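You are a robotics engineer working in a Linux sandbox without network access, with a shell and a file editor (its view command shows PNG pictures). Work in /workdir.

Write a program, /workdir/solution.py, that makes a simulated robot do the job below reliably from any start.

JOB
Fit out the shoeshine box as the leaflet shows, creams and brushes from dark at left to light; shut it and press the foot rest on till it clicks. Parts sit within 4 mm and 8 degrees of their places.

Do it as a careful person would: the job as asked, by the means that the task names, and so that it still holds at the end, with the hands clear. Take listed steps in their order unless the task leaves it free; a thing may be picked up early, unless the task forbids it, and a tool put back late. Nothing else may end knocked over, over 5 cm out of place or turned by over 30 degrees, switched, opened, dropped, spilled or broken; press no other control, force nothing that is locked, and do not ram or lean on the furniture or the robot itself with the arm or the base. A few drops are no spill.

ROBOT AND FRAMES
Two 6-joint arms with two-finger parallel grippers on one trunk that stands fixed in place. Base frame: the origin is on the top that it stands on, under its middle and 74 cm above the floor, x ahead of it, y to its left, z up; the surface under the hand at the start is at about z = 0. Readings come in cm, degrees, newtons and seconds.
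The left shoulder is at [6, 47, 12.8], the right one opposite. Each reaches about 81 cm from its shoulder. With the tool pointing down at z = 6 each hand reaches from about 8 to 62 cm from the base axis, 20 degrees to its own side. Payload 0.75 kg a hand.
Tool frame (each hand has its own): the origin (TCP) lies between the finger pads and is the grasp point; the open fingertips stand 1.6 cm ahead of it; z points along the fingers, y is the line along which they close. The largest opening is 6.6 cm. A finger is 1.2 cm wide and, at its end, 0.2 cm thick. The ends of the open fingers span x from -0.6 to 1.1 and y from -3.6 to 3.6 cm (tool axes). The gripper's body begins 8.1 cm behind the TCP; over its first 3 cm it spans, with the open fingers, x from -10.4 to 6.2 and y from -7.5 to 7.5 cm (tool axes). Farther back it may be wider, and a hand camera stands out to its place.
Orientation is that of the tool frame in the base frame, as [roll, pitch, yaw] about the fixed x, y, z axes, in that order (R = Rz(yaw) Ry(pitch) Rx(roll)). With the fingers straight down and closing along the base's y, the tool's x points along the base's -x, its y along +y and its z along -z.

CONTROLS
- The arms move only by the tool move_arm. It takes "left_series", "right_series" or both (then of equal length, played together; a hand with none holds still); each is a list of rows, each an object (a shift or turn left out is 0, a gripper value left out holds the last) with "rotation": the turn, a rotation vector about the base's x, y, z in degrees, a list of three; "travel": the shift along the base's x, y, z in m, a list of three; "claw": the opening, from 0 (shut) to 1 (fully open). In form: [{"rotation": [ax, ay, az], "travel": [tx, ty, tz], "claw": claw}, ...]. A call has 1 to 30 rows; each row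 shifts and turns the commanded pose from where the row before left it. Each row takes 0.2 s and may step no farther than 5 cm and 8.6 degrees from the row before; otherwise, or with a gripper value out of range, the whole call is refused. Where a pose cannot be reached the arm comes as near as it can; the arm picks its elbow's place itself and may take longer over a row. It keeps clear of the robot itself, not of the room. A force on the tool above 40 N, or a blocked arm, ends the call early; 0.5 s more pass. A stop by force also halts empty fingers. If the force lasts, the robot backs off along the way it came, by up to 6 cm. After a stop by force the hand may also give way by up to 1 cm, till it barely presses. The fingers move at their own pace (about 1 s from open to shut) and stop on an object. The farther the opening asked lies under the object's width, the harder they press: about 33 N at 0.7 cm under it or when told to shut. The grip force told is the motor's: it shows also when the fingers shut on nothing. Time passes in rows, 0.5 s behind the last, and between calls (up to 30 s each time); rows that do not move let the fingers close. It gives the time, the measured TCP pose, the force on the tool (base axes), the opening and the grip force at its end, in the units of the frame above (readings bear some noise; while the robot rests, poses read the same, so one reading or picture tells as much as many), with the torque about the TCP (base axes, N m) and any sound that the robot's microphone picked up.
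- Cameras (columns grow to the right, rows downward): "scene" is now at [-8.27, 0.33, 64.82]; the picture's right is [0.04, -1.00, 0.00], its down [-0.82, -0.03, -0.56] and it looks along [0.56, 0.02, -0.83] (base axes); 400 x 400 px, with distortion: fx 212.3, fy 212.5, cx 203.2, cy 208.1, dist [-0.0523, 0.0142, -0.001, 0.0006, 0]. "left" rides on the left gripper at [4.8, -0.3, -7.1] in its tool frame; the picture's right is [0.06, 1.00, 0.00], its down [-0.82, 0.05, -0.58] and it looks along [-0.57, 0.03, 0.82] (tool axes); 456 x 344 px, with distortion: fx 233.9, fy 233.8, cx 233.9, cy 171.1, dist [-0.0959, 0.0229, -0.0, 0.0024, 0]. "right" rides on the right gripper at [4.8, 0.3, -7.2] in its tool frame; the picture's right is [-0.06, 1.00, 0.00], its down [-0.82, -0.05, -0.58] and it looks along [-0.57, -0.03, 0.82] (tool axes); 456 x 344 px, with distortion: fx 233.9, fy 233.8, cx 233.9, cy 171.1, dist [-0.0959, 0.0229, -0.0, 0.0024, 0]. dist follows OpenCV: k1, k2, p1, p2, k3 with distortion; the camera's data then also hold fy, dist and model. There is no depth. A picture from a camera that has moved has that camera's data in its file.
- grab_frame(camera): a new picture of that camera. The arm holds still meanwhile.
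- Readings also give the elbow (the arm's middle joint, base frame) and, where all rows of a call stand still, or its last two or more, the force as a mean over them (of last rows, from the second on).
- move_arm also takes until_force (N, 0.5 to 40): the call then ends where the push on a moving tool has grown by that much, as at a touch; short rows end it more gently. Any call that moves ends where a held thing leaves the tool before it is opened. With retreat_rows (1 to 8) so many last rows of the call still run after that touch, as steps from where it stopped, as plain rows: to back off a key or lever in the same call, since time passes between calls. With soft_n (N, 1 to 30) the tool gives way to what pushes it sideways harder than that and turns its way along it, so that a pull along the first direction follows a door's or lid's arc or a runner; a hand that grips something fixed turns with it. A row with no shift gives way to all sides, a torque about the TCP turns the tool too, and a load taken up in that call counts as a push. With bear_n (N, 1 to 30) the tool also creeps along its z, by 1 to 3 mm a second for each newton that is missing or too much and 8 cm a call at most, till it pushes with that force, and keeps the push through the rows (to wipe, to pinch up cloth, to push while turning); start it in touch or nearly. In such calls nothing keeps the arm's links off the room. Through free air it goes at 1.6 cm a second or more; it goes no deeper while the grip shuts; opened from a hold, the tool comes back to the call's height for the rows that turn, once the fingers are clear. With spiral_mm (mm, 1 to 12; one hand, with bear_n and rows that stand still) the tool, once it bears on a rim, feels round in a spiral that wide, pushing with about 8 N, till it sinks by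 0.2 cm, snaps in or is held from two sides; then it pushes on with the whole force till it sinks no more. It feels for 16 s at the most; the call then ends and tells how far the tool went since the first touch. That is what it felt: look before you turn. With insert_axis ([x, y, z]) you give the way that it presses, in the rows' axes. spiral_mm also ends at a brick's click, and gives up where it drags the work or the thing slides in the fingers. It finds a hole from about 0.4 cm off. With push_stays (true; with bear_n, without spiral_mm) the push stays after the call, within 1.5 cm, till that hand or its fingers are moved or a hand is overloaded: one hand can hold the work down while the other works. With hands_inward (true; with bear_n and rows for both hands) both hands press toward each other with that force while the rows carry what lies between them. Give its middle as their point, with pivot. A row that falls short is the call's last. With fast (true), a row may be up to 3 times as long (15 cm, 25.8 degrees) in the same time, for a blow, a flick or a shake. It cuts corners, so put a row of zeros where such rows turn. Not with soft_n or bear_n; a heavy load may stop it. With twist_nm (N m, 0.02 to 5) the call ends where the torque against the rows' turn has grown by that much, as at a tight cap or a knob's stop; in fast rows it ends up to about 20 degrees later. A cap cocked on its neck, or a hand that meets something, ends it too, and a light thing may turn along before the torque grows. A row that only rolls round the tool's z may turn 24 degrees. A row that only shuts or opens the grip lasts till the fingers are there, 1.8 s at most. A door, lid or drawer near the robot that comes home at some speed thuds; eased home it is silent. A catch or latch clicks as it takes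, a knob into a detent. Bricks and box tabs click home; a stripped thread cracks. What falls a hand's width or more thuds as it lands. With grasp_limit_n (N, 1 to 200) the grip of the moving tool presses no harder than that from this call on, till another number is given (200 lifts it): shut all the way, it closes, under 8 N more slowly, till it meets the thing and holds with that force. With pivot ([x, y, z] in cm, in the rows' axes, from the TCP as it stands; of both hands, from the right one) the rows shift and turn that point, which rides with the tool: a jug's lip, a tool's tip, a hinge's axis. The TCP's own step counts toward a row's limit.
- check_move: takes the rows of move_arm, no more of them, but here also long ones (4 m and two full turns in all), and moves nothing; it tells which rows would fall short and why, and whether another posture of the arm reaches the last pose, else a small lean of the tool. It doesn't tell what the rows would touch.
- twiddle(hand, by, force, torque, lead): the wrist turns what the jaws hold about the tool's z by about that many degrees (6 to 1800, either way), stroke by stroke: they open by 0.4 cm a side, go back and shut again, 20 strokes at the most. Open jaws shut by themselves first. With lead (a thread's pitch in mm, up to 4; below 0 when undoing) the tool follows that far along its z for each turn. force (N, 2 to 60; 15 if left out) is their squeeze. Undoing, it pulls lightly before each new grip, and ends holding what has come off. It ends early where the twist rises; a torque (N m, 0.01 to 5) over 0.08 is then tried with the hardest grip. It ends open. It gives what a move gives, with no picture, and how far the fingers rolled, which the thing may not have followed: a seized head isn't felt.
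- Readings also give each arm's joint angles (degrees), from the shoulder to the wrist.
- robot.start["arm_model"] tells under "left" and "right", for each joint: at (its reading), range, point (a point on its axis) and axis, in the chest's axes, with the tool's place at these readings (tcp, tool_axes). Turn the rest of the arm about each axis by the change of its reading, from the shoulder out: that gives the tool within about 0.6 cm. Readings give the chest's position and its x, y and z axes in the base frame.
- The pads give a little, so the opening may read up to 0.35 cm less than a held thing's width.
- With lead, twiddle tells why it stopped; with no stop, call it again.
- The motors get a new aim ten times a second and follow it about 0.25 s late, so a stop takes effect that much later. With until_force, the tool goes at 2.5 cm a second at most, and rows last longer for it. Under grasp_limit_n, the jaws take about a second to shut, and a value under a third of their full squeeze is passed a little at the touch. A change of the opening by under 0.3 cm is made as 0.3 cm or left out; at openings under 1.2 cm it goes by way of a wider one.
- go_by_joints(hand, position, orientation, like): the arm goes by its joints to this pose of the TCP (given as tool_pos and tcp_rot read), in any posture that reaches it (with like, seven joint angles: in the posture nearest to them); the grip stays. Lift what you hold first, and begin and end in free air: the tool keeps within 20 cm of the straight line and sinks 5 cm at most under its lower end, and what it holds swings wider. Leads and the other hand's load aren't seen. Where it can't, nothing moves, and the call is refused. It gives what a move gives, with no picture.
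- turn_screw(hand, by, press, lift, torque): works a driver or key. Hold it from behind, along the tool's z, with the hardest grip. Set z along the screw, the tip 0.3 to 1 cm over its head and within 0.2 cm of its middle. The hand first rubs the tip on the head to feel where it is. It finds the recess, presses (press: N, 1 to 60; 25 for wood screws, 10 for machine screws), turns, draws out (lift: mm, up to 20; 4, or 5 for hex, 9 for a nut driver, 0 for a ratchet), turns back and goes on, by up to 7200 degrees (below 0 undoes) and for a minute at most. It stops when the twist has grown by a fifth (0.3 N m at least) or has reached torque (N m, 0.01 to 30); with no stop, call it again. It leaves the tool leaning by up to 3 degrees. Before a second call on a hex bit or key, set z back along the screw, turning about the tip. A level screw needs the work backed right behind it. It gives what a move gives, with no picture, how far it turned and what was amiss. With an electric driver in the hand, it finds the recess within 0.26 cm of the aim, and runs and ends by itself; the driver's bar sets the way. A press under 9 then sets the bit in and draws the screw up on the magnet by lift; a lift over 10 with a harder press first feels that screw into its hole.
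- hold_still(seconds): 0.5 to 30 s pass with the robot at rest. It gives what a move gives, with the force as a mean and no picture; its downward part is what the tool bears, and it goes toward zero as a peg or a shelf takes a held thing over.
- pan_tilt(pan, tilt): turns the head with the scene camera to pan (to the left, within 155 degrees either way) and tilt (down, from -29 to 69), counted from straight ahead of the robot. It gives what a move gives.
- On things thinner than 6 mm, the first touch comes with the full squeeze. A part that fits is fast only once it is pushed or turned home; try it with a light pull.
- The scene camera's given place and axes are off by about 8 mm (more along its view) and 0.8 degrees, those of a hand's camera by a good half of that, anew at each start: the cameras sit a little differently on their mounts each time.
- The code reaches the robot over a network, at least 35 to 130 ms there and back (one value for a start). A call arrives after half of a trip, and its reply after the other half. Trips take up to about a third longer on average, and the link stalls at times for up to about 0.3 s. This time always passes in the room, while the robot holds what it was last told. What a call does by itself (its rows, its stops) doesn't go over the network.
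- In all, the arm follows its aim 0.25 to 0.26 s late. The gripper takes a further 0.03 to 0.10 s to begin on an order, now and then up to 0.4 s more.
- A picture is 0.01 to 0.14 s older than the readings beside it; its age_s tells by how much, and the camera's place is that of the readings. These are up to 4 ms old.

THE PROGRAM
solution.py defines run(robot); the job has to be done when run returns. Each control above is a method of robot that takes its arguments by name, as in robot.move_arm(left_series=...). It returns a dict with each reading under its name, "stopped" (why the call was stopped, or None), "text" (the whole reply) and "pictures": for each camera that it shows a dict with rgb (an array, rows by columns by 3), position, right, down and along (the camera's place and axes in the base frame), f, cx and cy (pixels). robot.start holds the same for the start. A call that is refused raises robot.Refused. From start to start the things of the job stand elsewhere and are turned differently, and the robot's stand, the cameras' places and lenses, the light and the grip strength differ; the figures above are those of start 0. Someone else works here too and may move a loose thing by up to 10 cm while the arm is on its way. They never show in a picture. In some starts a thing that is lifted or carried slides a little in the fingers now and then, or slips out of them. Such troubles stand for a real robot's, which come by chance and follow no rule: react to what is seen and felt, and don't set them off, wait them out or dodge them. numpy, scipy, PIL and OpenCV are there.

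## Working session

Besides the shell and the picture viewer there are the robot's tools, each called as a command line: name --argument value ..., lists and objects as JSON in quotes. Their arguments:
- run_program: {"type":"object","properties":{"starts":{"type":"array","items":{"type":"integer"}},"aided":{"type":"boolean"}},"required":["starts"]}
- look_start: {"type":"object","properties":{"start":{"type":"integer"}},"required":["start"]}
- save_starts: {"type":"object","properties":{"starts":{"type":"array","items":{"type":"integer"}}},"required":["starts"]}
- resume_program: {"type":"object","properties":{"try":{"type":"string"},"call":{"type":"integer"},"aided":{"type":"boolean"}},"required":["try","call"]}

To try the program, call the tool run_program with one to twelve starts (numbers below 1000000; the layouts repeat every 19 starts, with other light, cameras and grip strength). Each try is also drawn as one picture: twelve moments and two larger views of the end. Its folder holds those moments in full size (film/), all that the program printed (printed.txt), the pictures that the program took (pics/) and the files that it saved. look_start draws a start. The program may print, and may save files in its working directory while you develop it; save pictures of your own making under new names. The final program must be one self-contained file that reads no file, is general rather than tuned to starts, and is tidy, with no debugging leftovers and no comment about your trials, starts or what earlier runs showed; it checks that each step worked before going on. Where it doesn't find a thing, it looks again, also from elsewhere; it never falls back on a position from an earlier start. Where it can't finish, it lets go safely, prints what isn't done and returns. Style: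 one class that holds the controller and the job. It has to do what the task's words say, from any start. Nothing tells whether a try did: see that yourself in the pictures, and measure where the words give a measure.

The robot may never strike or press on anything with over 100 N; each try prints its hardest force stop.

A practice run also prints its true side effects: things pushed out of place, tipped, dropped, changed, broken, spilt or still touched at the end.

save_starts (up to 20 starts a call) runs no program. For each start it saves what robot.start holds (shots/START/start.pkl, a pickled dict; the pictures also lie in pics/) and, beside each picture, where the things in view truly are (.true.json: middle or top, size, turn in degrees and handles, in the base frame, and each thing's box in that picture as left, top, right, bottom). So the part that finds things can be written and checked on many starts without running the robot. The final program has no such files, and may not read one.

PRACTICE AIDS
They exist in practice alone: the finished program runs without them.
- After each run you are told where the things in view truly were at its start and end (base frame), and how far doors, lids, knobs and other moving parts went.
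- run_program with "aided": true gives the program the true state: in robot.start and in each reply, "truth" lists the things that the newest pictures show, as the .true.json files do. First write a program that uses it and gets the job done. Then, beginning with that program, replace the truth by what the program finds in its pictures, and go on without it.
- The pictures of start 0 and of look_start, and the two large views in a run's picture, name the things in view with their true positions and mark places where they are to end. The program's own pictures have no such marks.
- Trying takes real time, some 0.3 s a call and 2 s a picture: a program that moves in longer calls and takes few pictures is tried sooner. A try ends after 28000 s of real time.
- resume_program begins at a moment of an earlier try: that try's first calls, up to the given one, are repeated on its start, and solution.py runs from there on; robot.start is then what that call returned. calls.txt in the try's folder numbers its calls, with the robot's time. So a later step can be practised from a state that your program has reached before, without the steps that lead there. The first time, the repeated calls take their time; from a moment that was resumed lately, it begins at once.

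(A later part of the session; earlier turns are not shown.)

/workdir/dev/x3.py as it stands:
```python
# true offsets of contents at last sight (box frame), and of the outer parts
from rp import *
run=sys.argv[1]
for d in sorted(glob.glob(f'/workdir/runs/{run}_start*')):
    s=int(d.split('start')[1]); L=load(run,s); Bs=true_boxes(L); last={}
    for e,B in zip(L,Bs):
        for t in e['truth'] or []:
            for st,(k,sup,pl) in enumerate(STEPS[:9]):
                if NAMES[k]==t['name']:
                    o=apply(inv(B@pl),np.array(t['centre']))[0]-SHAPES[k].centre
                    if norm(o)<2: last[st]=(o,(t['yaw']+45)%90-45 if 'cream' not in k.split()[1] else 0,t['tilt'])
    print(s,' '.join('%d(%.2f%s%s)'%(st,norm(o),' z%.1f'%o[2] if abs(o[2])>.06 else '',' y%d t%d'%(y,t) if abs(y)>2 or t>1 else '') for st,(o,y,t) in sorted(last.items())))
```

```bash
cd /workdir && cat src/d_find.py; cat dev/rp.py; cat dev/v1.py; cat dev/ed.py
```

```text
# ---------------------------------------------------------- finding things

# The rounds of a search: the stride as a share of the body's size, the samples on it, the poses kept.
ROUNDS = ((0.16, 60, 40), (0.09, 100, 24), (0.05, 150, 12), (0.025, 250, 6), (0, 400, 1))


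def grid(low, high, step):
    return np.stack(np.meshgrid(*(np.arange(a, b, step) for a, b in zip(low, high))), -1).reshape(-1, 2)


def misfit(cam, pixels, colour):
    """How the colours at some pixels differ from the expected ones, and the usual spread of that."""
    column, row = np.round(pixels).astype(int).T
    error = np.log(cam.image[row, column]) @ OPPONENT - COLOURS[colour, :3]
    error[:, 1] -= COLOURS[colour, 6] * error[:, 0]
    return error - cam.tint, COLOURS[colour, 3:6]


def likelihood(cam, pixels, colour):
    """Log density of the colours at some pixels, with a floor for whatever is not modelled."""
    error, usual = misfit(cam, pixels, colour)
    return np.log(np.exp(-0.5 * ((error / usual) ** 2).sum(-1)) / usual.prod(-1) + 12)


def seen_from(view, items):
    return [(body, T) for (body, _), T in zip(items, inv(view) @ np.array([T for _, T in items]))]


def balance(cam, items):
    """Estimate the picture's exposure and colour cast from the things that are known."""
    pixels = grid((4, 4), cam.size - 4, 8)
    colour = cast(items, rays(cam, pixels))[1]
    known = (colour != UNKNOWN) & (colour != ROBOT)
    for slack in (3, 2, 1.5, 1):
        error, usual = misfit(cam, pixels[known], colour[known])
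        weight = np.exp(-0.5 * ((error / usual / slack) ** 2).sum(1))[:, None] / usual ** 2
        prior = 30 / np.array([0.25, 0.07, 0.02]) ** 2
        cam.tint = cam.tint + ((weight * error).sum(0) - prior * cam.tint) / (weight.sum(0) + prior)


def evidence(cam, body, T, others):
    """Compare the picture with and without a body.

    Gives the mean gain in log likelihood, the number of pixels, and the share of it that shows."""
    points = apply(T, body.corners)
    pixels = np.clip(project(cam, points), 0, cam.size - 1)
    low, high = pixels.min(0), pixels.max(0)
    step = max(1, round(np.sqrt(np.prod(high - low) / 1200)))
    pixels = grid(np.ceil(low), high, step)
    directions = rays(cam, pixels)
    depth, colour, _ = cast([(body, T)], directions)
    pixels, directions, depth, colour = (v[colour != UNKNOWN] for v in (pixels, directions, depth, colour))
    behind, other, _ = cast(others, directions)
    shows = depth < behind + 0.05
    gain = likelihood(cam, pixels[shows], colour[shows]) - likelihood(cam, pixels[shows], other[shows])
    inside = in_picture(cam, apply(T, body.samples[::3, 0]), 0).mean()
    return SimpleNamespace(gain=gain.sum() / (len(gain) + 1), pixels=len(gain) * step ** 2,
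                           share=inside * len(gain) / (len(shows) + 1))


def sight(cam, view, others):
    """A picture taken from a pose, with what is known to be in it, in the camera's frame.

    For every second pixel it tells how much better each colour explains it than the known things do."""
    balance(cam, others)
    pixels = grid((0, 0), cam.size, 2)
    directions = rays(cam, pixels)
    depth, colour, _ = cast(others, directions)
    gains = np.array([likelihood(cam, pixels, each) for each in range(ROBOT)]) - likelihood(cam, pixels, colour)
    return SimpleNamespace(cam=cam, view=view, others=others, directions=directions, depth=depth,
                           gains=gains * (colour != ROBOT))


def skin(body, random, count=500):
    """Evenly spread points on a body's surface, with their normals and colours."""
    triangles, normals = (np.vstack([getattr(s, key) for s in body.solids]) for key in ("triangles", "normals"))
    colours = np.concatenate([[s.colour] * len(s.normals) for s in body.solids])
    areas = norm(np.cross(triangles[:, 1] - triangles[:, 0], triangles[:, 2] - triangles[:, 0]))
    k = random.choice(len(areas), count, p=areas / areas.sum())
    points = np.einsum("nk,nkj->nj", random.dirichlet((1, 1, 1), count), triangles[k])
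    bare = np.min([distance(s, points + 0.05 * normals[k]) for s in body.solids], 0) > 0
    return SimpleNamespace(points=points[bare], normals=normals[k][bare], colours=colours[k][bare])


def colour_scores(seen, surface, poses, count):
    """How much of a picture a body would explain at each of many poses."""
    poses = inv(seen.view) @ poses
    points = apply(poses, surface.points[:count])
    ranges = norm(points)
    facing = -(surface.normals[:count] @ np.swapaxes(poses[:, :3, :3], 1, 2) * points).sum(-1) / ranges
    cells = np.round(project(seen.cam, points) / 2).astype(int)
    size = (seen.cam.size + 1) // 2
    inside = ((cells >= 0) & (cells < size)).all(-1) & (points[..., 2] > 2)
    cells = (cells[..., 1] * size[0] + cells[..., 0]) * inside
    shows = inside & (ranges < seen.depth[cells] + 0.8) & (facing > 0)
    return (seen.gains[surface.colours[:count], cells] * shows * facing / ranges ** 2).mean(1)


def guesses(seen, surface, attitudes_of, ground, random):
    """Random poses that put a body where the picture has its colours; it lies on z = 0, as if on the ground."""
    eye, directions = seen.view[:3, 3], seen.directions @ seen.view[:3, :3].T
    floors = ground(eye + seen.depth[:, None] * directions, 6)
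    weights = np.maximum(seen.gains - 1, 0)[surface.colours[:30]].mean(0) * np.isfinite(floors) + 1e-12
    seeds = random.choice(len(weights), 5000, p=weights / weights.sum())
    poses = pose(turn(2, random.uniform(0, 360, len(seeds)))) @ random.choice(attitudes_of, len(seeds))
    anchors = apply(poses, random.choice(surface.points, (len(seeds), 1)))[:, 0]
    reach = (anchors[:, 2] + np.maximum(floors[seeds], 0) - eye[2]) / np.minimum(directions[seeds, 2], -0.05)
    return shifted(poses, (eye + reach[:, None] * directions[seeds] - anchors) * (1, 1, 0))


def candidates(sights, body, rests, ground, count, free=False):
    """The likeliest poses of a body in some attitudes on the ground; if free, it may lean in any way."""
    random, size = np.random.default_rng(0), norm(body.half)
    surface = skin(body, random)
    poses = np.vstack([guesses(seen, surface, rests, ground, random) for seen in sights])
    for stride, samples, kept in np.repeat(ROUNDS, [1 + 2 * free] * 4 + [1], 0):
        centres = apply(poses, body.centre[None])[:, 0]
        floors = ground(centres, 0)
        laid = shifted(poses, np.maximum(floors, 0)[:, None] * Z)
        costs = -sum(colour_scores(seen, surface, laid, int(samples)) for seen in sights)
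        marks = np.c_[centres, 0.3 * np.abs(poses[:, :3, :3] @ body.half)]
        best = spaced(marks, np.where(np.isfinite(floors) & (costs < 0), costs, np.inf), max(kept, count), 0.3 * size)
        if not stride or not len(best):
            return laid[best[:count]]
        steps = random.normal(size=(30, len(best), 6)) * stride * (np.arange(30) > 0)[:, None, None]
        poses = displaced(body, poses[best], steps * (size, size, size * free, 80 * free, 80 * free, 80))


@lru_cache(maxsize=None)
def rests_of(kind):
    """The poses in which a part can lie on the plane z = 0; half of them are upright."""
    body = SHAPES[kind]
    planes = np.unique(np.round(ConvexHull(body.corners).equations, 3) + 0.0, axis=0)
    gaps = planes[:, :3] @ body.centre + planes[:, 3]
    feet = body.centre - gaps[:, None] * planes[:, :3]
    outside = (feet @ planes[:, :3].T + planes[:, 3] + 0.01 > 0).sum(1) > 1
    rests = [pose(Rotation.align_vectors(-Z, plane[:3])[0].as_matrix(), -plane[3] * Z) for plane in planes[~outside]]
    return np.array(rests + [at()] * len(rests))


def displaced(body, T, steps):
    """The poses of a body after shifts and turns about its middle, given in the base's axes."""
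    centre = apply(T, body.centre[None])[..., 0, :]
    turns = Rotation.from_rotvec(steps[..., 3:].reshape(-1, 3), degrees=True).as_matrix()
    turned = pose(turns.reshape(*steps.shape[:-1], 3, 3)) @ shifted(T, -centre)
    return shifted(turned, centre + steps[..., :3]).reshape(-1, 4, 4)


def turned_round(body, T):
    return displaced(body, T, np.array([0, 0, 0, 0, 0, 180]))[0]


def apart(body, first, second):
    """How far two poses of a body differ, leaving aside turns in which it looks the same."""
    return norm(apply(first, body.corners)[:, None] - apply(second, body.corners)).min(1).max()


def flips_of(body):
    """No turn, and the half turns about a body's own axes."""
    return at(*body.centre) @ pose([np.eye(3), *(turn(axis, 180) for axis in range(3))]) @ at(*-body.centre)


def flip_toward(body, T, former, whims=np.zeros(4)):
    """Of the flips that leave a body looking the same, the one that brings its pose nearest to a former one."""
    flips = flips_of(body)
    nearness = np.trace((inv(former) @ T @ flips)[:, :3, :3], axis1=1, axis2=2) + whims
    return flips[np.where([apart(body, flip, at()) < 0.3 for flip in flips], nearness, -np.inf).argmax()]


def polish(seen, body, T):
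    """Slide a body to where its outline covers most of what is unexplained."""
    W, size = inv(seen.view), norm(body.half)
    cells = rays_near(seen.directions, apply(W @ T, body.centre)[0], 1.3 * size)
    cells = np.random.default_rng(0).permutation(cells)[:5000]

    def covered(place):
        depth, colour, _ = cast([(body, W @ place)], seen.directions[cells])
        return seen.gains[colour, cells] @ ((colour != UNKNOWN) & (depth < seen.depth[cells] + 0.5))

    best, stride, ways = covered(T), 0.1, np.diag([size, size, 0, 0, 0, 60])[[0, 1, 5]]
    for _ in range(20):
        trials = displaced(body, T, np.r_[ways, -ways] * stride)
        scores = [covered(trial) for trial in trials]
        if max(scores) > best:
            best, T = max(scores), trials[np.argmax(scores)]
        elif stride < 0.03:
            break
        else:
            stride /= 2
    return T


def spaced(marks, costs, count, gap):
    """The indices of some cheap choices whose marks lie apart."""
    costs, chosen = costs.copy(), []
    while len(chosen) < count and np.isfinite(costs.min()):
        chosen.append(costs.argmin())
        costs[norm(marks - marks[chosen[-1]]) < gap] = np.inf
    return np.array(chosen, int)


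def lying(body, T, doubt):
    """The covariance of a body's pose from its doubt along and about the base's axes."""
    return spread(doubt, inv(T) @ at(*apply(T, body.centre)[0]))


def judge(seen, body, rest, doubt=None):
    """Fit a body near a pose in the base frame, and rate the fit by its edges and its colours."""
    slack = 0.3 + 0.03 * norm(body.half)
    covariance = lying(body, rest, doubt or (slack, slack, 0.3, 1.2, 1.2, 4))
    fit = align(seen.cam, body, inv(seen.view) @ rest, covariance, seen.others)
    if fit:
        fit.rest, fit.place, fit.seen = rest, seen.view @ fit.pose, evidence(seen.cam, body, fit.pose, seen.others)
        fit.score = fit.quality ** 2 * np.clip(fit.seen.gain + 0.5, 0, 4) * np.sqrt(fit.seen.pixels)
    return fit


def find(seen, body, rests, ground):
    """The best fit of a body that rests somewhere in a picture, tried both ways round."""
    fits, size = [], norm(body.half)
    for rank, T in enumerate(candidates([seen], body, rests, ground, 3)):
        for rest in (T, turned_round(body, T)):
            fits.append(judge(seen, body, polish(seen, body, rest) if size > 20 or not rank else rest))
    return max(filter(None, fits), key=lambda fit: fit.score, default=None)


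def judge_together(sights, body, T, ground, free):
    """Fit a body near a pose to several pictures, and rate it by all of them and by how well it lies."""
    doubt = np.array((0.4, 0.4, 0.4, 5, 5, 5) if free else (0.4, 0.4, 0.02, 0.2, 0.2, 5))
    blur = (0.08, 0.08, 0.08, 0.5, 0.5, 0.5)
    for share in (1, 0.5):
        covariance = lying(body, T, share * doubt)
        for seen in sights:
            fit = align(seen.cam, body, inv(seen.view) @ T, covariance + lying(body, T, blur), seen.others)
            if fit and fit.quality > 0.25:
                step, covariance = learnt(covariance, np.eye(6), fit.root, fit.u, fit.information)
                T = T @ motion(step)
    fits = [fit for seen in sights if (fit := judge(seen, body, T, blur)) and fit.seen.pixels > 40]
    good = [fit.score for fit in fits if fit.quality > 0.38 and fit.seen.gain > 0.3 and fit.seen.share > 0.3]
    corners = apply(T, body.corners)
    sunk = (ground(corners, 0) - corners[:, 2]).max() > 0.3
    prior = 0.5 if sunk else 0.85 if free else 1.1 if T[2, 2] > 0.99 else 1
    return SimpleNamespace(rest=T, place=T, score=prior * sum(fit.score for fit in fits), views=len(fits),
                           promising=sum(good) > 15, sure=len(good) > 1 and sum(good) > 30)


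def find_together(sights, body, rests, ground):
    """The best fit to several pictures of a body that may have fallen in any way."""
    leans = Rotation.random(300, random_state=0).as_matrix()
    leans = pose(leans, np.outer(np.linspace(0, 3, 300) - (leans[:, 2] @ body.corners.T).min(1), Z))
    fits = []
    for free, starts in ((False, rests), (True, leans))[:1 + (len(rests) > 1)]:
        for T in candidates(sights, body, starts, ground, 4, free):
            twins = [T, turned_round(body, T), *(T @ flips_of(body)[1:] if len(rests) > 1 else ())]
            fits += [judge_together(sights, body, twin, ground, free) for k, twin in enumerate(twins)
                     if all(apart(body, twin, other) > 0.3 for other in twins[:k])]
    return max(fits, key=lambda fit: fit.score, default=None)


def convincing(fit, kind, strictness=1.0):
    least = 0.33 if kind == "leaflet" else 0.3 + 0.1 * strictness
    return (bool(fit) and fit.quality > least and fit.seen.gain > 0.3 and fit.seen.share > 0.55
            and fit.score > 20 * strictness)
exec(open('/workdir/dev/lib.py').read())
from pv import load,rgb
ALL={**SHAPES,**{'+'+k:v for k,v in STANDS.items()}}
def unname(n): return STANDS[n[1:]] if n[0]=='+' else shape(SHAPES[n[1:]].solids+STANDS[n[1:]].solids) if n[0]=='*' else SHAPES[n]
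def restore(run,s,n):
    job=ShoeshineJob.__new__(ShoeshineJob); job.__dict__=pickle.load(open(f'/workdir/runs/{run}_start{s}/ckpt{n}.pkl','rb'))
    for t in job.nodes:
        if hasattr(t,'body'): t.body=unname(t.body)
    return job
def moves(run,s): return pickle.load(open(f'/workdir/runs/{run}_start{s}/moves.pkl','rb'))
def entry(run,s,n,_c={}):
    if (run,s) not in _c: _c[run,s]=load(run,s)
    return min(_c[run,s],key=lambda e:abs(e['n']-n))
def entry_cam(e): return camera({**e['pic'],'rgb':rgb(e)})
def entry_items(e,without=()):
    W=inv(e['C']); items=[(unname(b),T) for i,(k,b,T,f) in enumerate(e['things']) if i not in without]
    for n,(q,w,P,F,U,*_) in zip(HANDS,e['arms']):
        g=.06 if n==e['eye'] else .25
        b=[(fingers_shape(round(w,1),g),P),(link_shape(PALM,3*g),P),(link_shape(FOREARM,6*g),F),(link_shape(UPPER_ARM,6*g),U)]
        items+=b[:1] if n==e['eye'] else b
    return [(b,W@T) for b,T in items]
def overlay(e,kinds,box=None,sc=2,gamma=1.0):
    cam=entry_cam(e); pts=[]
    for i,(k,b,T,q) in enumerate(e['things']):
        if k in kinds: pts.append((trace(cam,unname(b),inv(e['C'])@T,entry_items(e,[i])).pixel,(0,255,0)))
    im=(255*(rgb(e)/255.)**gamma).astype(np.uint8)
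    return crop(im,*(box or (0,0,im.shape[1],im.shape[0])),sc,0,pts)
NAMES={'black brush':'black shine brush','cream brush':'cream shine brush','black cream':'black shoe cream','brown cream':'brown shoe cream','white cream':'white shoe cream','long divider':'long divider','lid':'shoeshine lid','foot rest':'foot rest','shoe horn':'shoe horn','dauber':'round dauber','short divider':'short divider'}
def true_boxes(L):
    """true box pose per entry (carried on from the last sight)"""
    B=at(47,-.5,.9); out=[]
    for e in L:
        T={t['name']:t for t in e['truth'] or []}
        if 'shoeshine box' in T: t=T['shoeshine box']; B=at(*t['centre'][:2],.9,t['yaw']-90)@at(0,-.3)
        elif 'long divider' in T and abs(T['long divider']['centre'][2]-3.7)<.05: t=T['long divider']; B=at(*t['centre'][:2],.9,t['yaw']-90)
        out.append(B)
    return out
def est(e,kind): return [(i,T,q) for i,(k,b,T,q) in enumerate(e['things']) if k==kind]
# v1.py "RUN START N kind[,kind]" ...  -> pics/m.png (overlay at end of look)
from rp import *
ims=[]
for a in sys.argv[1:]:
    r,s,n,k=a.split(' ',3); e=entry(r,int(s),int(n)); ims.append(cv2.resize(np.asarray(overlay(e,k.split(','),sc=2)),(684,516),interpolation=cv2.INTER_AREA))
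mont(ims,2,'../pics/m.png',sys.argv[1:])
import glob
def rep(old,new,count=1):
    hits=[f for f in sorted(glob.glob('/workdir/src/*.py')) if old in open(f).read()]
    assert len(hits)==1,(hits,old[:80])
    s=open(hits[0]).read(); assert count==0 or s.count(old)==count,(s.count(old),old[:80])
    open(hits[0],'w').write(s.replace(old,new))
def between(a,b,new):
    hits=[f for f in sorted(glob.glob('/workdir/src/*.py')) if a in open(f).read()]
    assert len(hits)==1,(hits,a[:80])
    s=open(hits[0]).read(); assert s.count(a)==1,a; i=s.index(a); j=s.index(b,i+1) if b else len(s)
    open(hits[0],'w').write(s[:i]+new+s[j:])
```

```bash
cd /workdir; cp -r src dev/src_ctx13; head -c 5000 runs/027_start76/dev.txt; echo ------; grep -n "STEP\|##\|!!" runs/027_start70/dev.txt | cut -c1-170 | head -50
```

```text
RECOVER 0
 anchor 5 left [ 0.04 -0.28 -0.03 -0.12 -0.09  0.05] [ 0.04 -0.28 -0.03 -0.12 -0.09  0.05] [0.4, -4.9, 0.0, 71.9, -0.9, 85.9, 0.2]
 anchor 6 right [-0.   -0.27 -0.06  0.01 -0.07 -0.  ] [-0.   -0.27 -0.06  0.01 -0.07 -0.  ] [-0.4, -4.9, 0.0, 71.9, 1.3, 85.8, -0.6]
  look 8 scene box [] | None None bad: []
 adopt 8 scene board [51.9  6.2 -0.   0.  -0.  -0.6] q0.66 g1.3 sh0.99 sc86
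 adopt 8 scene leaflet [20.2  7.5  0.   0.  -0.  -6.7] q0.58 g3.7 sh1.00 sc111
 adopt 8 scene box [48.   0.4  0.9  0.   0.  -0.7] q0.62 g2.0 sh1.00 sc54
 adopt 8 scene lid [ 51.1 -29.3   0.9  -0.   -0.   89.5] q0.74 g2.4 sh1.00 sc69
  look 10 left box 0.00 | None None bad: ['box']
 adopt 10 left cream brush [51.  40.   0.9  0.   0.   2. ] q0.76 g4.0 sh0.91 sc135
 adopt 10 left brown cream [45.1 40.3  0.9 -0.  -0.  87.2] q0.72 g1.9 sh1.00 sc66
 adopt 10 left black brush [56.8 40.4  0.9 -0.  -0.  -2.1] q0.44 g2.6 sh0.68 sc32
 adopt 10 left short divider [35.5 27.4  0.9  0.  -0.  94. ] q0.49 g2.0 sh1.00 sc31
 adopt 10 left dauber [52.4 24.2  0.9 -0.   0.  -5.4] q0.50 g2.0 sh0.99 sc23
 adopt 10 left foot rest [57.1 27.7  0.9  0.   0.   4.7] q0.43 g1.9 sh0.98 sc21
 adopt 13 right black brush [63.  23.   0.9  0.   0.  -4.8] q0.57 g2.3 sh0.86 sc26
  look 13 right box 0.61 | None None bad: ['black brush', 'dauber', 'foot rest']
 adopt 13 right long divider [62.9 -0.6  0.9  0.  -0.  -0.6] q0.56 g2.4 sh0.97 sc45
 adopt 16 left dauber [ 54.6  26.2   0.9   0.    0.  -53.2] q0.55 g1.8 sh0.74 sc31
 adopt 16 left long divider [ 62.1  -0.2   0.9   0.    0.  175.5] q0.39 g1.9 sh0.70 sc19
  look 16 left box 0.00 | None None bad: ['box', 'dauber', 'foot rest']
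 adopt 18 left brown cream [ 43.9  37.5   0.9   0.    0.  128.5] q0.63 g2.0 sh1.00 sc55
 adopt 18 left black brush [57.7 36.3  0.9  0.   0.   3. ] q0.57 g1.7 sh0.98 sc33
 adopt 18 left dauber [ 50.9  26.1   0.9  -0.    0.  -28.1] q0.49 g2.1 sh0.99 sc21
  look 18 left box 0.00 | q 0.00 [51.08 40.19  0.9   0.01  0.    1.15] bad: ['board', 'box', 'cream brush', 'brown cream', 'black brush', 'dauber', 'foot rest', 'long divider']
 forget 18 cream brush [51.1 40.2  0.9  0.   0.   1.1]
 adopt 18 left black cream [43.7 29.2  0.9  0.   0.  57.7] q0.76 g1.8 sh0.97 sc70
 adopt 20 left short divider [38.4 36.4  0.9  0.  -0.  96.4] q0.47 g2.1 sh0.99 sc21
 adopt 20 left black cream [49.9 36.8  0.9 -0.  -0.  43.1] q0.69 g1.1 sh0.97 sc33
  look 20 left box 0.00 | q 0.00 [ 43.94  37.61   0.9    0.     0.   128.56] bad: ['board', 'box', 'brown cream', 'black brush', 'short divider', 'dauber', 'black cream']
 forget 20 brown cream [ 43.9  37.6   0.9   0.    0.  128.6]
 adopt 20 left cream brush [60.5 46.7  0.9  0.   0.  -1.1] q0.49 g3.8 sh0.89 sc40
 adopt 20 left white cream [49.8 27.9  0.9  0.  -0.  54.5] q0.57 g2.4 sh0.57 sc33
 adopt 20 left shoe horn [37.8 46.2  0.9  0.   0.   5. ] q0.44 g1.8 sh0.92 sc22
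 adopt 23 left black brush [60.  39.9  0.9  0.   0.  -1. ] q0.67 g3.0 sh0.78 sc89
 adopt 23 left cream brush [52.9 39.5  0.9  0.   0.   0.4] q0.81 g5.3 sh0.79 sc174
  look 23 left box None | q 0.00 [60.21 39.95  0.9   0.    0.   -1.17] bad: ['board', 'black brush', 'short divider', 'foot rest', 'black cream', 'cream brush', 'white cream']
 forget 23 black brush [60.2 39.9  0.9  0.   0.  -1.2]
 adopt 23 left black brush [60.  39.6  0.9  0.   0.  -0.2] q0.72 g3.1 sh1.00 sc122
 adopt 23 left brown cream [  46.3   40.6    0.9   -0.     0.  -146. ] q0.73 g1.6 sh0.99 sc79
 adopt 25 left dauber [53.9 16.9  0.9  0.   0.  31.8] q0.63 g1.9 sh0.96 sc25
 adopt 25 left black cream [45.7 28.   0.9 -0.   0.  45.5] q0.73 g1.9 sh1.00 sc52
 adopt 25 left white cream [45.5 19.5  0.9  0.   0.  67.1] q0.55 g3.7 sh0.96 sc47
 adopt 25 left brown cream [ 45.9  36.3   0.9  -0.    0.  -93.5] q0.75 g1.9 sh0.97 sc55
  look 25 left box 0.00 | q 0.00 [38.66 36.07  0.9   0.01 -0.   95.68] bad: ['board', 'box', 'short divider', 'dauber', 'long divider', 'black cream', 'cream brush', 'white cream', 'shoe horn', 'black brush', 'brown cream']
 forget 25 short divider [38.7 36.1  0.9  0.  -0.  95.7]
 adopt 28 right foot rest [63.9 22.8  0.9  0.  -0.  -2.8] q0.65 g2.8 sh0.77 sc34
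  look 28 right box 0.52 | q 0.52 [ 0.   0.  -0.8  0.   0.   0. ] bad: ['dauber', 'foot rest', 'long divider', 'cream brush', 'black brush']
 adopt 31 left dauber [ 54.9  30.5   0.9  -0.    0.  -31.4] q0.68 g1.2 sh1.00 sc36
 adopt 31 left foot rest [61.4 26.7  0.9  0.   0.  -0.5] q0.57 g2.0 sh0.83 sc39
 adopt 31 left long divider [61.5 -1.1  0.9  0.   0.  -2.9] q0.45 g1.8 sh0.13 sc12
 adopt 31 left black cream [ 47.3  25.5   0.9   0.    0.  -34.3] q0.70 g0.7 sh0.68 sc38
 adopt 31 left white cream [ 47.4  25.5   0.9   0.    0.  -19.3] q0.66 g3.9 sh0.59 sc103
  look 31 left box 0.00 | q 0.00 [ 55.05  30.39   0.9   -0.01   0.01 -31.35] bad: ['box', 'dauber', 'foot rest', 'black cream', 'cream brush', 'white cream']
 forget 31 dauber [ 55.1  30.4   0.9  -0.    0.  -31.3]
 adopt 31 left dauber [ 55.   24.1   0.9   0.    0.  -81.8] q0.65 g1.9 sh0.80 sc40
 adopt 31 le------
48:STEP 0 long divider call 24 clock 57.3 cpu 12
89:STEP 1 short divider call 76 clock 143.9 cpu 17
148:STEP 2 short divider call 156 clock 284.2 cpu 24
182:STEP 3 short divider call 199 clock 346.6 cpu 28
217:STEP 4 black cream call 246 clock 430.5 cpu 32
249:## Setback: the fingers missed the black cream
253:STEP 4 black cream call 308 clock 574.8 cpu 43
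262:## Setback: the fingers missed the black cream
266:STEP 4 black cream call 325 clock 609.1 cpu 45
275:## Setback: the fingers missed the black cream
279:STEP 4 black cream call 346 clock 644.6 cpu 46
288:## Setback: the fingers missed the black cream
292:STEP 4 black cream call 368 clock 688.3 cpu 48
301:## Setback: the fingers missed the black cream
305:STEP 4 black cream call 387 clock 723.1 cpu 50
314:## Setback: the fingers missed the black cream
318:STEP 4 black cream call 404 clock 755.6 cpu 52
376:STEP 5 brown cream call 490 clock 909.5 cpu 61
398:STEP 6 white cream call 517 clock 952.2 cpu 65
420:STEP 7 black brush call 546 clock 995.6 cpu 69
427:  !! 558 move_arm stopped in row 5 (left hand): the held thing left the tool; the commanded pose is now the measured one stopped in row 5 (left hand): the held thing 
429:## Setback: the black brush has slipped out of the fingers
441:STEP 7 black brush call 569 clock 1046.8 cpu 80
473:STEP 8 cream brush call 616 clock 1118.2 cpu 86
497:STEP 9 lid call 653 clock 1188.5 cpu 91
548:STEP 10 foot rest call 725 clock 1309.0 cpu 106
590:  !! 775 move_arm None heard: snap [[0.8, -0.1, -0.9], [-4.0, -5.6, 22.3]]
593:STEP 11 dauber call 776 clock 1381.5 cpu 109
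621:STEP 12 dauber call 812 clock 1444.9 cpu 113
651:STEP 13 shoe horn call 851 clock 1514.2 cpu 116
692:## Done. The worst offsets seen: 2.0 mm aside (cream brush), 1.4 mm high (long divider), 1.4 degrees (short divider)
```

```bash
cd /workdir/dev && python3 v1.py "027 76 10 board,box,lid,leaflet" "027 76 6 board,box,lid,leaflet" ; python3 x3.py 027 2>&1 | cut -c1-220 | tail -30
```

```text
67 0(0.10) 1(0.10) 2(0.10) 3(0.10) 4(0.10) 5(0.14) 6(0.10) 7(0.22) 8(0.10)
70 0(0.10) 1(0.10) 2(0.00) 3(0.14) 4(0.10) 5(0.00) 6(0.00) 7(0.10) 8(0.10)
74 0(0.10) 1(0.10) 2(0.00) 3(0.10) 4(0.00) 5(0.00) 6(0.10) 7(0.00) 8(0.14)
75 0(0.10) 1(0.10) 2(0.10) 3(0.10) 4(0.14) 5(0.22) 6(0.14) 7(0.20) 8(0.14)
76 0(0.10 y5 t0) 1(0.03 y4 t0) 2(1.01 z0.6 y6 t0)
77 0(0.10) 1(0.08) 2(0.05) 3(0.13) 4(0.16) 5(0.03) 6(0.24) 7(0.13) 8(0.20)
78 0(0.00) 1(0.00) 2(0.00) 3(0.10) 4(0.20) 5(0.20) 6(0.22) 7(0.14) 8(0.32)
79 0(0.00) 1(0.00) 2(0.10) 3(0.00) 4(0.14) 5(0.14) 6(0.10) 7(0.14) 8(0.00)
80 0(0.00) 1(0.00) 2(0.14) 3(0.00) 4(0.00) 5(0.10) 6(0.10) 7(0.10) 8(0.10)
81 0(0.10) 1(0.00) 2(0.10) 3(0.00) 4(0.10) 5(0.00) 6(0.10) 7(0.10) 8(0.22)
```

View /workdir/pics/m.png

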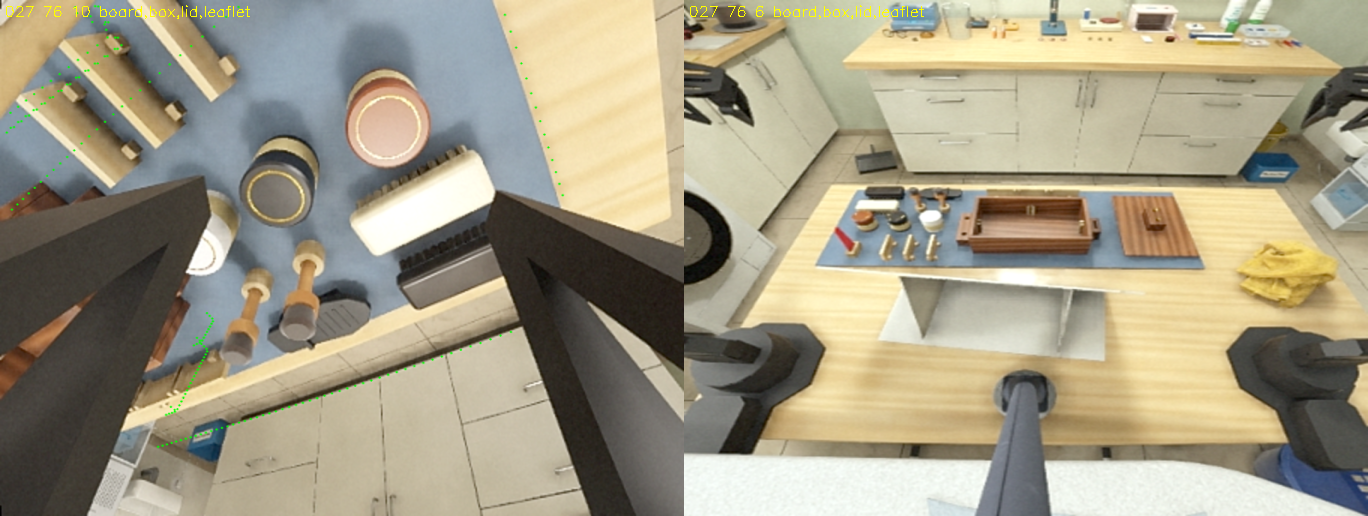

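```bash
cd /workdir && sed -n 217,375p runs/027_start70/dev.txt | cut -c1-200
```

```text
STEP 4 black cream call 246 clock 430.5 cpu 32
 plan left 8.54 p[49.2 29.9  4.4] z[ 0.12 -0.13 -0.98] cam[-0.7  0.7 -0.2] [-20.  22.  96.  -6.  53.  30.]
  look 249 scene box 0.73 | None None bad: []
  look 250 left box 0.78 | q 0.69 [49.09 30.03  0.89  0.06  0.02 43.27] bad: []
  look 252 left box 0.77 | q 0.82 [49.09 30.04  0.89  0.09 -0.01 43.31] bad: []
  shut 254 left 4.5
 holds 254 left width 4.5 miss [ 0.11  0.08 -0.05 -0.47 -0.12  0.18]
  look 256 left box None | q 0.85 [48.7  30.1   3.74  0.73  0.28 43.86] bad: []
 way 6.52 p[ 0.  -0.3  3.5] z[-0.01 -0.17 -0.99] cam[-0.   1.  -0.2] -> p[ 0.2 -0.1  1.3] z[-0.48  0.13  0.87] cam[ 0.8 -0.2  0.5] at [ 42.   5.  17. -42. -65. -46.]
  look 259 left box 0.57 | q 0.41 [ 42.01   5.33  17.24 -43.78 -64.98 -47.65] bad: []
 plan right 6.52 p[41.4  6.3 17.8] z[-0.38  0.89 -0.26] cam[-0.2  0.2  1. ] [40. 48. 52. 77. 72. 75.]
  look 263 right box 0.54 | q 0.00 [ 42.04   5.34  16.99 -43.71 -64.6  -47.59] bad: ['black cream']
  look 265 right box 0.53 | q 0.00 [ 42.03   5.34  16.94 -43.72 -64.46 -47.57] bad: ['black cream']
  shut 269 right 4.55
 holds 269 right width 4.55 miss [-0.03 -0.02  0.08 -0.12 -0.12 -0.07]
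  look 272 left box 0.58 | q 0.35 [ 42.14   5.3   16.75 -43.35 -63.13 -47.9 ] bad: []
 way 3.99 p[ 0.2 -0.1  1.3] z[-0.5   0.12  0.86] cam[ 0.8 -0.2  0.5] -> p[-0.3 -1.1  2.8] z[0.26 0.97 0.  ] cam[ 0. -0. -1.] at [ 39. -10.  17. -78.   4. -74.]
  look 276 right box 0.45 | q 0.56 [ 39.98 -10.71  17.33 -83.81  -1.04 -68.45] bad: ['short divider']
 way 3.94 p[-0.1 -0.   0.9] z[-0.38  0.11  0.92] cam[ 0.9 -0.2  0.4] -> p[-0.3 -1.1  2.8] z[0.26 0.97 0.  ] cam[ 0.  0. -1.] at [  46.    6.   18. -101.    9.  -96.]
  look 280 right box 0.40 | q 0.55 [  46.13    5.74   17.1  -101.96    8.47  -95.43] bad: ['white cream']
 plan left 3.94 p[48.2  7.8 17.6] z[ 0.39 -0.87 -0.31] cam[-0.9 -0.4 -0.1] [ -33.   18.  103. -107.   33.   34.]
  look 283 left box 0.64 | q 0.37 [  46.24    6.01   17.14 -101.63    9.17  -95.99] bad: []
  look 285 left box 0.56 | q 0.40 [  46.2     6.05   17.12 -101.19    9.7   -96.74] bad: []
  shut 287 left 4.54
 holds 287 left width 4.54 miss [-0.02 -0.1   0.03  0.21 -0.03  0.2 ]
  look 290 right box 0.62 | q 0.50 [  46.26    5.9    17.05 -100.65    7.81  -95.31] bad: []
 way 1.53 p[-0.3 -1.   2.8] z[ 0.26  0.97 -0.04] cam[-0. -0. -1.] -> p[-0.   0.   5.5] z[ 0.3  -0.17 -0.94] cam[-0.8  0.5 -0.3] at [  42.   -0.   14.   35.   21. -152.]
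  look 293 left box 0.40 | q 0.50 [  41.95    0.09   13.89   34.92   22.72 -151.56] bad: ['lid']
 plan right 1.53 p[40.1 -1.9 18.6] z[ 0.01  0.39 -0.92] cam[ 1. -0. -0.] [  48.   31.   57.   15.   75. -132.]
  look 296 right box 0.67 | q 0.36 [  41.92   -0.16   13.95   34.77   22.45 -151.46] bad: []
  look 298 right box 0.66 | q 0.38 [  41.88   -0.19   13.96   34.29   22.37 -151.51] bad: []
  shut 303 right 0.0
## Setback: the fingers missed the black cream
   at take_hold < hand_over < deliver < do_step < work
RECOVER 304
  look 308 scene box 0.74 | None None bad: []
STEP 4 black cream call 308 clock 574.8 cpu 43
 way 1.37 p[-0.4 -1.   2.7] z[ 0.26  0.96 -0.01] cam[-0. -0. -1.] -> p[-0.   0.   5.5] z[ 0.3  -0.17 -0.94] cam[-0.8  0.5 -0.3] at [  42.   -0.   14.   35.   21. -152.]
  look 310 left box 0.43 | q 0.55 [  41.92   -0.22   13.73   36.23   22.17 -151.81] bad: ['lid']
  look 313 right box 0.62 | q 0.48 [  41.93   -0.15   13.49   36.79   21.81 -152.2 ] bad: ['short divider']
  look 314 left box 0.41 | q 0.49 [  41.83   -0.15   13.54   36.94   21.99 -152.08] bad: ['lid']
 plan right 1.37 p[39.8 -2.  18.2] z[ 0.04  0.39 -0.92] cam[ 1.  -0.1  0. ] [  48.   29.   60.   14.   72. -131.]
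  look 316 right box 0.65 | q 0.00 [  41.92   -0.12   13.4    36.81   22.05 -152.12] bad: ['black cream']
  look 318 right box 0.68 | q 0.38 [  41.85   -0.27   13.37   36.13   22.43 -151.59] bad: []
  shut 320 right 0.0
## Setback: the fingers missed the black cream
   at take_hold < hand_over < deliver < do_step < work
RECOVER 321
  look 325 scene box 0.74 | None None bad: []
STEP 4 black cream call 325 clock 609.1 cpu 45
 way 1.39 p[-0.4 -1.   2.7] z[0.27 0.96 0.  ] cam[ 0.  0. -1.] -> p[ 0.  -0.   5.5] z[-0.34  0.   -0.94] cam[ 0.9 -0.  -0.3] at [ 40.   8.  14.   5. -39. 171.]
  look 327 left box 0.41 | q 0.59 [ 40.5    8.41  13.14   6.04 -35.31 173.13] bad: []
  look 330 right box 0.54 | q 0.47 [ 40.56   8.34  13.     6.95 -33.7  173.39] bad: []
  look 331 left box 0.39 | q 0.58 [ 40.49   8.38  13.05   6.84 -34.11 173.28] bad: []
 plan right 1.39 p[40.8  6.3 18.1] z[ 0.28  0.34 -0.9 ] cam[-1.   0.2 -0.2] [58. 45. 32. -3. 76. 65.]
  look 334 right box 0.59 | q 0.00 [ 40.55   8.35  12.94   7.05 -34.02 173.29] bad: ['black cream']
  look 336 right box 0.58 | q 0.00 [ 40.55   8.35  12.91   7.08 -34.   173.2 ] bad: ['black cream']
  shut 341 right 0.0
## Setback: the fingers missed the black cream
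   at take_hold < hand_over < deliver < do_step < work
RECOVER 342
  look 346 scene box 0.74 | None None bad: []
STEP 4 black cream call 346 clock 644.6 cpu 46
 way 2.04 p[-0.3 -1.   2.9] z[ 0.27  0.96 -0.07] cam[-0.  -0.1 -1. ] -> p[-0.   0.   5.5] z[ 0.3  -0.17 -0.94] cam[-0.8  0.5 -0.3] at [  42.   -0.   14.   35.   21. -152.]
  look 348 left box 0.39 | q 0.53 [  42.19    0.26   13.14   34.07   22.11 -151.17] bad: ['lid']
  look 351 right box 0.60 | q 0.53 [  42.23    0.3    12.89   34.19   22.09 -151.23] bad: []
  look 352 left box 0.36 | q 0.52 [  42.15    0.3    12.92   34.12   22.18 -151.22] bad: ['lid']
 plan right 2.04 p[40.3 -1.6 17.7] z[ 0.01  0.38 -0.92] cam[ 1. -0. -0.] [  48.   32.   56.   15.   75. -132.]
  look 356 right box 0.70 | q 0.35 [  42.07    0.14   12.65   33.58   22.61 -150.94] bad: []
  look 358 right box 0.66 | q 0.38 [  42.02    0.12   12.62   32.94   22.86 -151.2 ] bad: []
  shut 363 right 0.0
## Setback: the fingers missed the black cream
   at take_hold < hand_over < deliver < do_step < work
RECOVER 364
  look 368 scene box 0.74 | None None bad: []
STEP 4 black cream call 368 clock 688.3 cpu 48
 way 1.83 p[-0.4 -1.1  2.8] z[ 0.28  0.96 -0.07] cam[-0.  -0.1 -1. ] -> p[ 0.  -0.   5.5] z[-0.34  0.   -0.94] cam[ 0.9  0.  -0.3] at [ 40.   8.  14.   5. -39. 171.]
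  look 370 left box 0.43 | q 0.50 [ 40.64   8.45  13.51   4.55 -38.2  172.04] bad: []
  look 373 right box 0.58 | q 0.60 [ 40.6    8.3   13.36   6.04 -35.54 172.76] bad: []
  look 374 left box 0.40 | q 0.48 [ 40.5    8.35  13.4    5.6  -36.15 172.75] bad: []
 plan right 1.83 p[40.7  6.2 18.4] z[ 0.29  0.36 -0.88] cam[-1.   0.2 -0.2] [58. 43. 37. -3. 72. 66.]
  look 377 right box 0.59 | q 0.36 [ 40.6    8.3   13.26   6.42 -35.61 173.02] bad: []
  look 379 right box 0.58 | q 0.36 [ 40.56   8.25  13.25   7.25 -35.07 172.7 ] bad: []
  shut 381 right 0.0
## Setback: the fingers missed the black cream
   at take_hold < hand_over < deliver < do_step < work
RECOVER 382
  look 387 scene box 0.73 | None None bad: []
STEP 4 black cream call 387 clock 723.1 cpu 50
 way 2.18 p[-0.3 -1.1  2.8] z[ 0.28  0.95 -0.12] cam[-0.  -0.1 -1. ] -> p[0.  0.  5.5] z[-0.09 -0.33 -0.94] cam[ 0.2  0.9 -0.3] at [ 40.   8.  14.   5. -39. 171.]
  look 389 left box 0.41 | q 0.49 [ 40.29   8.33  13.56   3.34 -42.32 170.59] bad: ['board']
  look 392 right box 0.60 | q 0.56 [ 40.28   8.25  13.34   4.31 -40.51 170.72] bad: []
  look 393 left box 0.45 | q 0.50 [ 40.2    8.27  13.39   4.24 -40.97 170.55] bad: []
 plan right 2.18 p[40.3  5.7 18.2] z[ 0.09  0.72 -0.69] cam[-0.3 -0.6 -0.7] [ 50.  31.  65.  32.  47. -33.]
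  look 395 right box 0.60 | q 0.56 [ 40.24   8.19  13.31   4.87 -39.61 171.01] bad: []
  look 397 right box 0.59 | q 0.58 [ 40.22   8.16  13.27   5.25 -38.57 171.64] bad: []
  shut 399 right 0.0
## Setback: the fingers missed the black cream
   at take_hold < hand_over < deliver < do_step < work
RECOVER 400
  look 404 scene box 0.74 | None None bad: []
STEP 4 black cream call 404 clock 755.6 cpu 52
 way 2.50 p[-0.3 -1.   2.8] z[ 0.28  0.95 -0.13] cam[-0.  -0.1 -1. ] -> p[0.2 0.7 5.2] z[-0.09 -0.33 -0.94] cam[-0.2 -0.9  0.3] at [ 40.   9.  14.   5. -39. 171.]
  look 406 left box 0.41 | q 0.48 [ 40.55   8.69  13.67   3.39 -42.54 170.03] bad: ['board']
  wide 409 right black cream q0.63 leap 5.8 [ 0.18  0.29 -1.05  3.11  2.12 -0.37]
  look 409 right box 0.57 | q 0.63 [ 40.39   8.91  12.45   0.99 -37.64 170.35] bad: []
  look 410 left box 0.46 | q 0.00 [ 40.29   8.93  12.51   0.92 -37.73 170.38] bad: ['black cream']
 way 6.54 p[-0.6 -1.1  4. ] z[ 0.27  0.95 -0.14] cam[ 0.  -0.1 -1. ] -> p[ 0.  -0.   1.2] z[-0.3   0.17  0.94] cam[ 0.8 -0.5  0.3] at [  38.  -10.   17.  -89.   22. -100.]
  look 413 left box 0.68 | q 0.73 [ 37.26 -10.16  16.68 -91.51  23.2  -98.36] bad: ['lid']
  look 415 right box 0.58 | q 0.68 [ 37.27 -10.24  16.76 -92.01  23.14 -97.83] bad: []
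  look 416 left box 0.68 | q 0.73 [ 37.27 -10.22  16.8  -92.    23.5  -97.83] bad: []
 way 6.60 p[-0.3 -1.2  4.9] z[ 0.28  0.95 -0.11] cam[-0.  -0.1 -1. ] -> p[ 0.3 -0.   1.3] z[ 0. -0.  1.] cam[-1.  0.  0.] at [ 47.   4.  18. -97.   2.  -9.]
  look 419 left box 0.59 | q 0.73 [ 47.23   3.77  17.59 -97.89   1.75  -9.2 ] bad: []
  look 421 right box 0.58 | q 0.63 [ 47.35   3.75  17.84 -97.44   1.58  -8.77] bad: []
  look 422 left box 0.58 | q 0.72 [ 47.35   3.83  17.85 -97.6    1.66  -8.81] bad: []
 plan right 6.60 p[47.9  5.1 17.7] z[ 0.12  0.98 -0.13] cam[-1.   0.1 -0.1] [ 39.  39.  74. 104.  45. -31.]
  look 424 right box 0.54 | q 0.59 [ 47.38   3.81  18.12 -97.87   1.17  -9.08] bad: []
  look 426 right box 0.53 | q 0.74 [ 47.37   3.81  18.19 -97.83   1.11  -9.42] bad: []
  shut 430 right 4.48
 holds 430 right width 4.48 miss [-0.03 -0.02 -0.05  0.16 -0.6   0.09]
  look 433 left box 0.68 | q 0.65 [ 47.56   3.84  18.15 -97.79   1.15  -9.8 ] bad: []
 way 4.18 p[ 0.3 -0.1  1.3] z[-0.01  0.    1.  ] cam[-1. -0. -0.] -> p[-0.3 -1.1  2.2] z[ 0.25  0.95 -0.17] cam[0.  0.2 1. ] at [ 42.   6.  17. -80. -40. -11.]
  look 436 right box 0.54 | q 0.70 [ 41.52   5.42  17.14 -80.58 -39.25 -10.62] bad: []
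  look 439 left box 0.59 | q 0.73 [ 41.53   5.52  17.1  -80.46 -39.4  -10.39] bad: []
  look 440 right box 0.51 | q 0.71 [ 41.49   5.44  17.12 -80.49 -39.42 -10.45] bad: []
 plan left 4.18 p[39.9  7.3 17.9] z[ 0.74  0.09 -0.66] cam[-0.2  1.  -0.1] [-65.  22.  83.  50.  67.  -7.]
  look 442 left box 0.59 | q 0.70 [ 41.55   5.53  17.08 -80.25 -39.63 -10.35] bad: []
  look 444 left box 0.53 | q 0.66 [ 41.59   5.53  17.07 -79.87 -40.05  -9.93] bad: []
  shut 446 left 4.45
 holds 446 left width 4.45 miss [ 0.05 -0.12  0.06  0.11  0.24  0.15]
  look 449 right box 0.41 | q 0.66 [ 41.5    5.64  16.87 -80.18 -40.26  -9.61] bad: []
 way 1.24 p[-0.3 -1.   2.2] z[ 0.25  0.95 -0.17] cam[0.  0.2 1. ] -> p[-0.   0.   5.5] z[ 0.34 -0.   -0.94] cam[-0.9  0.  -0.3] at [  42.    9.   15.   32.   58. -157.]
  look 453 left box 0.68 | q 0.80 [  41.91    9.5    14.64   32.27   57.92 -157.09] bad: []
  look 456 right box 0.62 | q 0.78 [  41.86    9.51   14.5    31.92   58.24 -157.  ] bad: []
  look 457 left box 0.68 | q 0.79 [  41.87    9.57   14.48   31.97   58.07 -157.08] bad: []
 plan right 1.24 p[40.4  6.  18.3] z[-0.04  0.61 -0.79] cam[1.  0.2 0.1] [  49.   41.   45.   27.   69. -152.]
  look 459 right box 0.62 | q 0.72 [  41.87    9.57   14.37   31.71   58.42 -157.03] bad: []
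  look 461 right box 0.59 | q 0.72 [  41.87    9.57   14.33   31.77   58.44 -156.95] bad: []
  shut 463 right 4.57
 holds 463 right width 4.57 miss [ 0.01  0.09  0.04  0.07 -0.08  0.62]
  look 466 left box 0.66 | q 0.73 [  41.93    9.64   14.17   31.64   57.73 -156.83] bad: []
 put right [  0.    0.    0.1   0.    0.  -15. ] p[42.6 -8.9  7.2] z[ 0.33 -0.1  -0.94] cam[-0.9  0.3 -0.3] [ 53.  33.  74. -20.  67.  76.]
  look 473 left box 0.62 | q 0.76 [ -0.46  -0.5    8.15  -1.29   0.96 -14.8 ] bad: []
  look 474 right box 0.60 | q 0.82 [ -0.44  -0.53   8.13  -1.54   1.   -14.58] bad: []
    glide 475 [ -0.04  -0.02   8.02  -0.39   0.2  -14.73] F [0.7, 1.6, -2.3] 4.57
    glide 476 [  0.08   0.29   4.37   0.41  -0.14 -15.16] F [0.1, 0.8, 0.1] 4.57
  look 477 left box 0.64 | q 0.79 [  0.1    0.3    4.39   0.49  -0.31 -15.23] bad: []
  look 478 right box 0.66 | q 0.80 [  0.11   0.29   4.38   0.34  -0.18 -15.08] bad: []
    glide 479 [ -0.05  -0.04   1.43  -0.01  -0.08 -14.82] F [-1.2, -1.5, -0.8] 4.57
  look 480 left box 0.62 | q 0.76 [ -0.04  -0.03   1.43   0.07  -0.06 -14.91] bad: []
  look 481 right box 0.59 | q 0.68 [ -0.04  -0.02   1.4    0.1   -0.   -14.84] bad: []
    glide 482 [  0.09   0.12   0.26   0.23   0.04 -14.89] F [-0.4, 0.2, 0.6] 4.57
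    glide 483 [ -0.03  -0.2    0.97  -0.33   0.11 -15.42] F [0.4, 1.3, -3.5] 4.57
    glide 484 [ -0.01  -0.18   0.22  -0.05   0.07 -15.08] F [-0.3, -0.4, 0.1] 4.57
    glide 485 [  0.01  -0.05   1.24  -0.2    0.31 -15.4 ] F [-0.2, 0.0, -1.8] 4.57
    glide 486 [  0.03  -0.03   0.12  -0.08  -0.16 -15.39] F [0.0, 0.1, 1.3] 4.57
  look 489 left box 0.62 | q 0.69 [  0.06  -0.08   0.     0.02  -0.01 -15.46] bad: []
  look 490 right box 0.66 | q 0.53 [  0.04  -0.08  -0.01   0.04  -0.02 -15.53] bad: []
  sits True 0.30 [  0.04  -0.08  -0.01   0.04  -0.02 -15.53]
```

```bash
cd /workdir/dev && python3 v1.py "027 70 259 black cream" "027 70 263 black cream" "027 70 276 black cream" "027 70 283 black cream" "027 70 313 black cream" "027 70 314 black cream"; cd ..; grep -A1 "^STEP [456]" runs/02[567]_start*/dev.txt | grep plan | awk '{print $1,$3,$4}' | sed 's/runs.//; s/.dev.txt-//' | paste - - - | head -40
```

```text
025_start56 left 8.54	025_start56 left 1.19	025_start56 left 0.77
025_start57 left 8.54	025_start57 left 8.54	025_start57 left 0.69
025_start57 left 0.77	025_start58 left 8.54	025_start58 left 0.47
025_start58 left 0.77	025_start59 left 8.54	025_start59 left 0.34
025_start59 left 0.77	025_start60 left 8.54	025_start60 left 1.42
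025_start60 left 0.82	025_start61 left 8.54	025_start61 left 1.00
025_start61 left 0.77	025_start61 left 0.79	025_start62 left 8.54
025_start62 left 0.73	025_start62 left 0.77	025_start63 left 8.54
025_start63 left 0.39	025_start63 left 0.77	025_start64 left 8.54
025_start64 left 0.58	025_start64 left 0.77	025_start65 left 8.54
025_start65 left 8.55	025_start65 left 2.30	025_start65 left 1.02
026_start66 left 8.54	026_start66 left 0.38	026_start66 left 0.77
026_start67 left 8.54	026_start67 left 0.76	026_start67 left 0.77
026_start68 left 8.54	026_start68 left 0.97	026_start68 left 0.77
026_start69 left 8.54	026_start69 left 0.84	026_start69 left 0.77
026_start70 left 8.54	026_start70 left 2.05	026_start70 left 2.91
026_start70 left 0.90	026_start71 left 8.54	026_start71 left 0.66
026_start71 left 0.77	026_start72 left 8.54	026_start72 left 0.34
026_start72 left 0.77	026_start73 left 8.54	026_start73 left 0.40
026_start73 left 0.77	027_start67 left 8.54	027_start67 left 0.76
027_start67 left 0.77	027_start70 left 8.54	027_start70 left 2.20
027_start70 left 0.95	027_start74 left 8.54	027_start74 left 0.55
027_start74 left 0.77	027_start75 left 8.54	027_start75 left 1.22
027_start75 left 0.77	027_start77 left 8.54	027_start77 left 0.40
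027_start77 left 0.77	027_start78 left 8.54	027_start78 left 8.56
027_start78 left 0.34	027_start78 left 0.77	027_start79 left 8.54
027_start79 left 1.54	027_start79 left 0.90	027_start80 left 8.54
027_start80 left 1.07	027_start80 left 1.18	027_start80 left 0.77
027_start81 left 8.54	027_start81 left 0.76	027_start81 left 0.77
```

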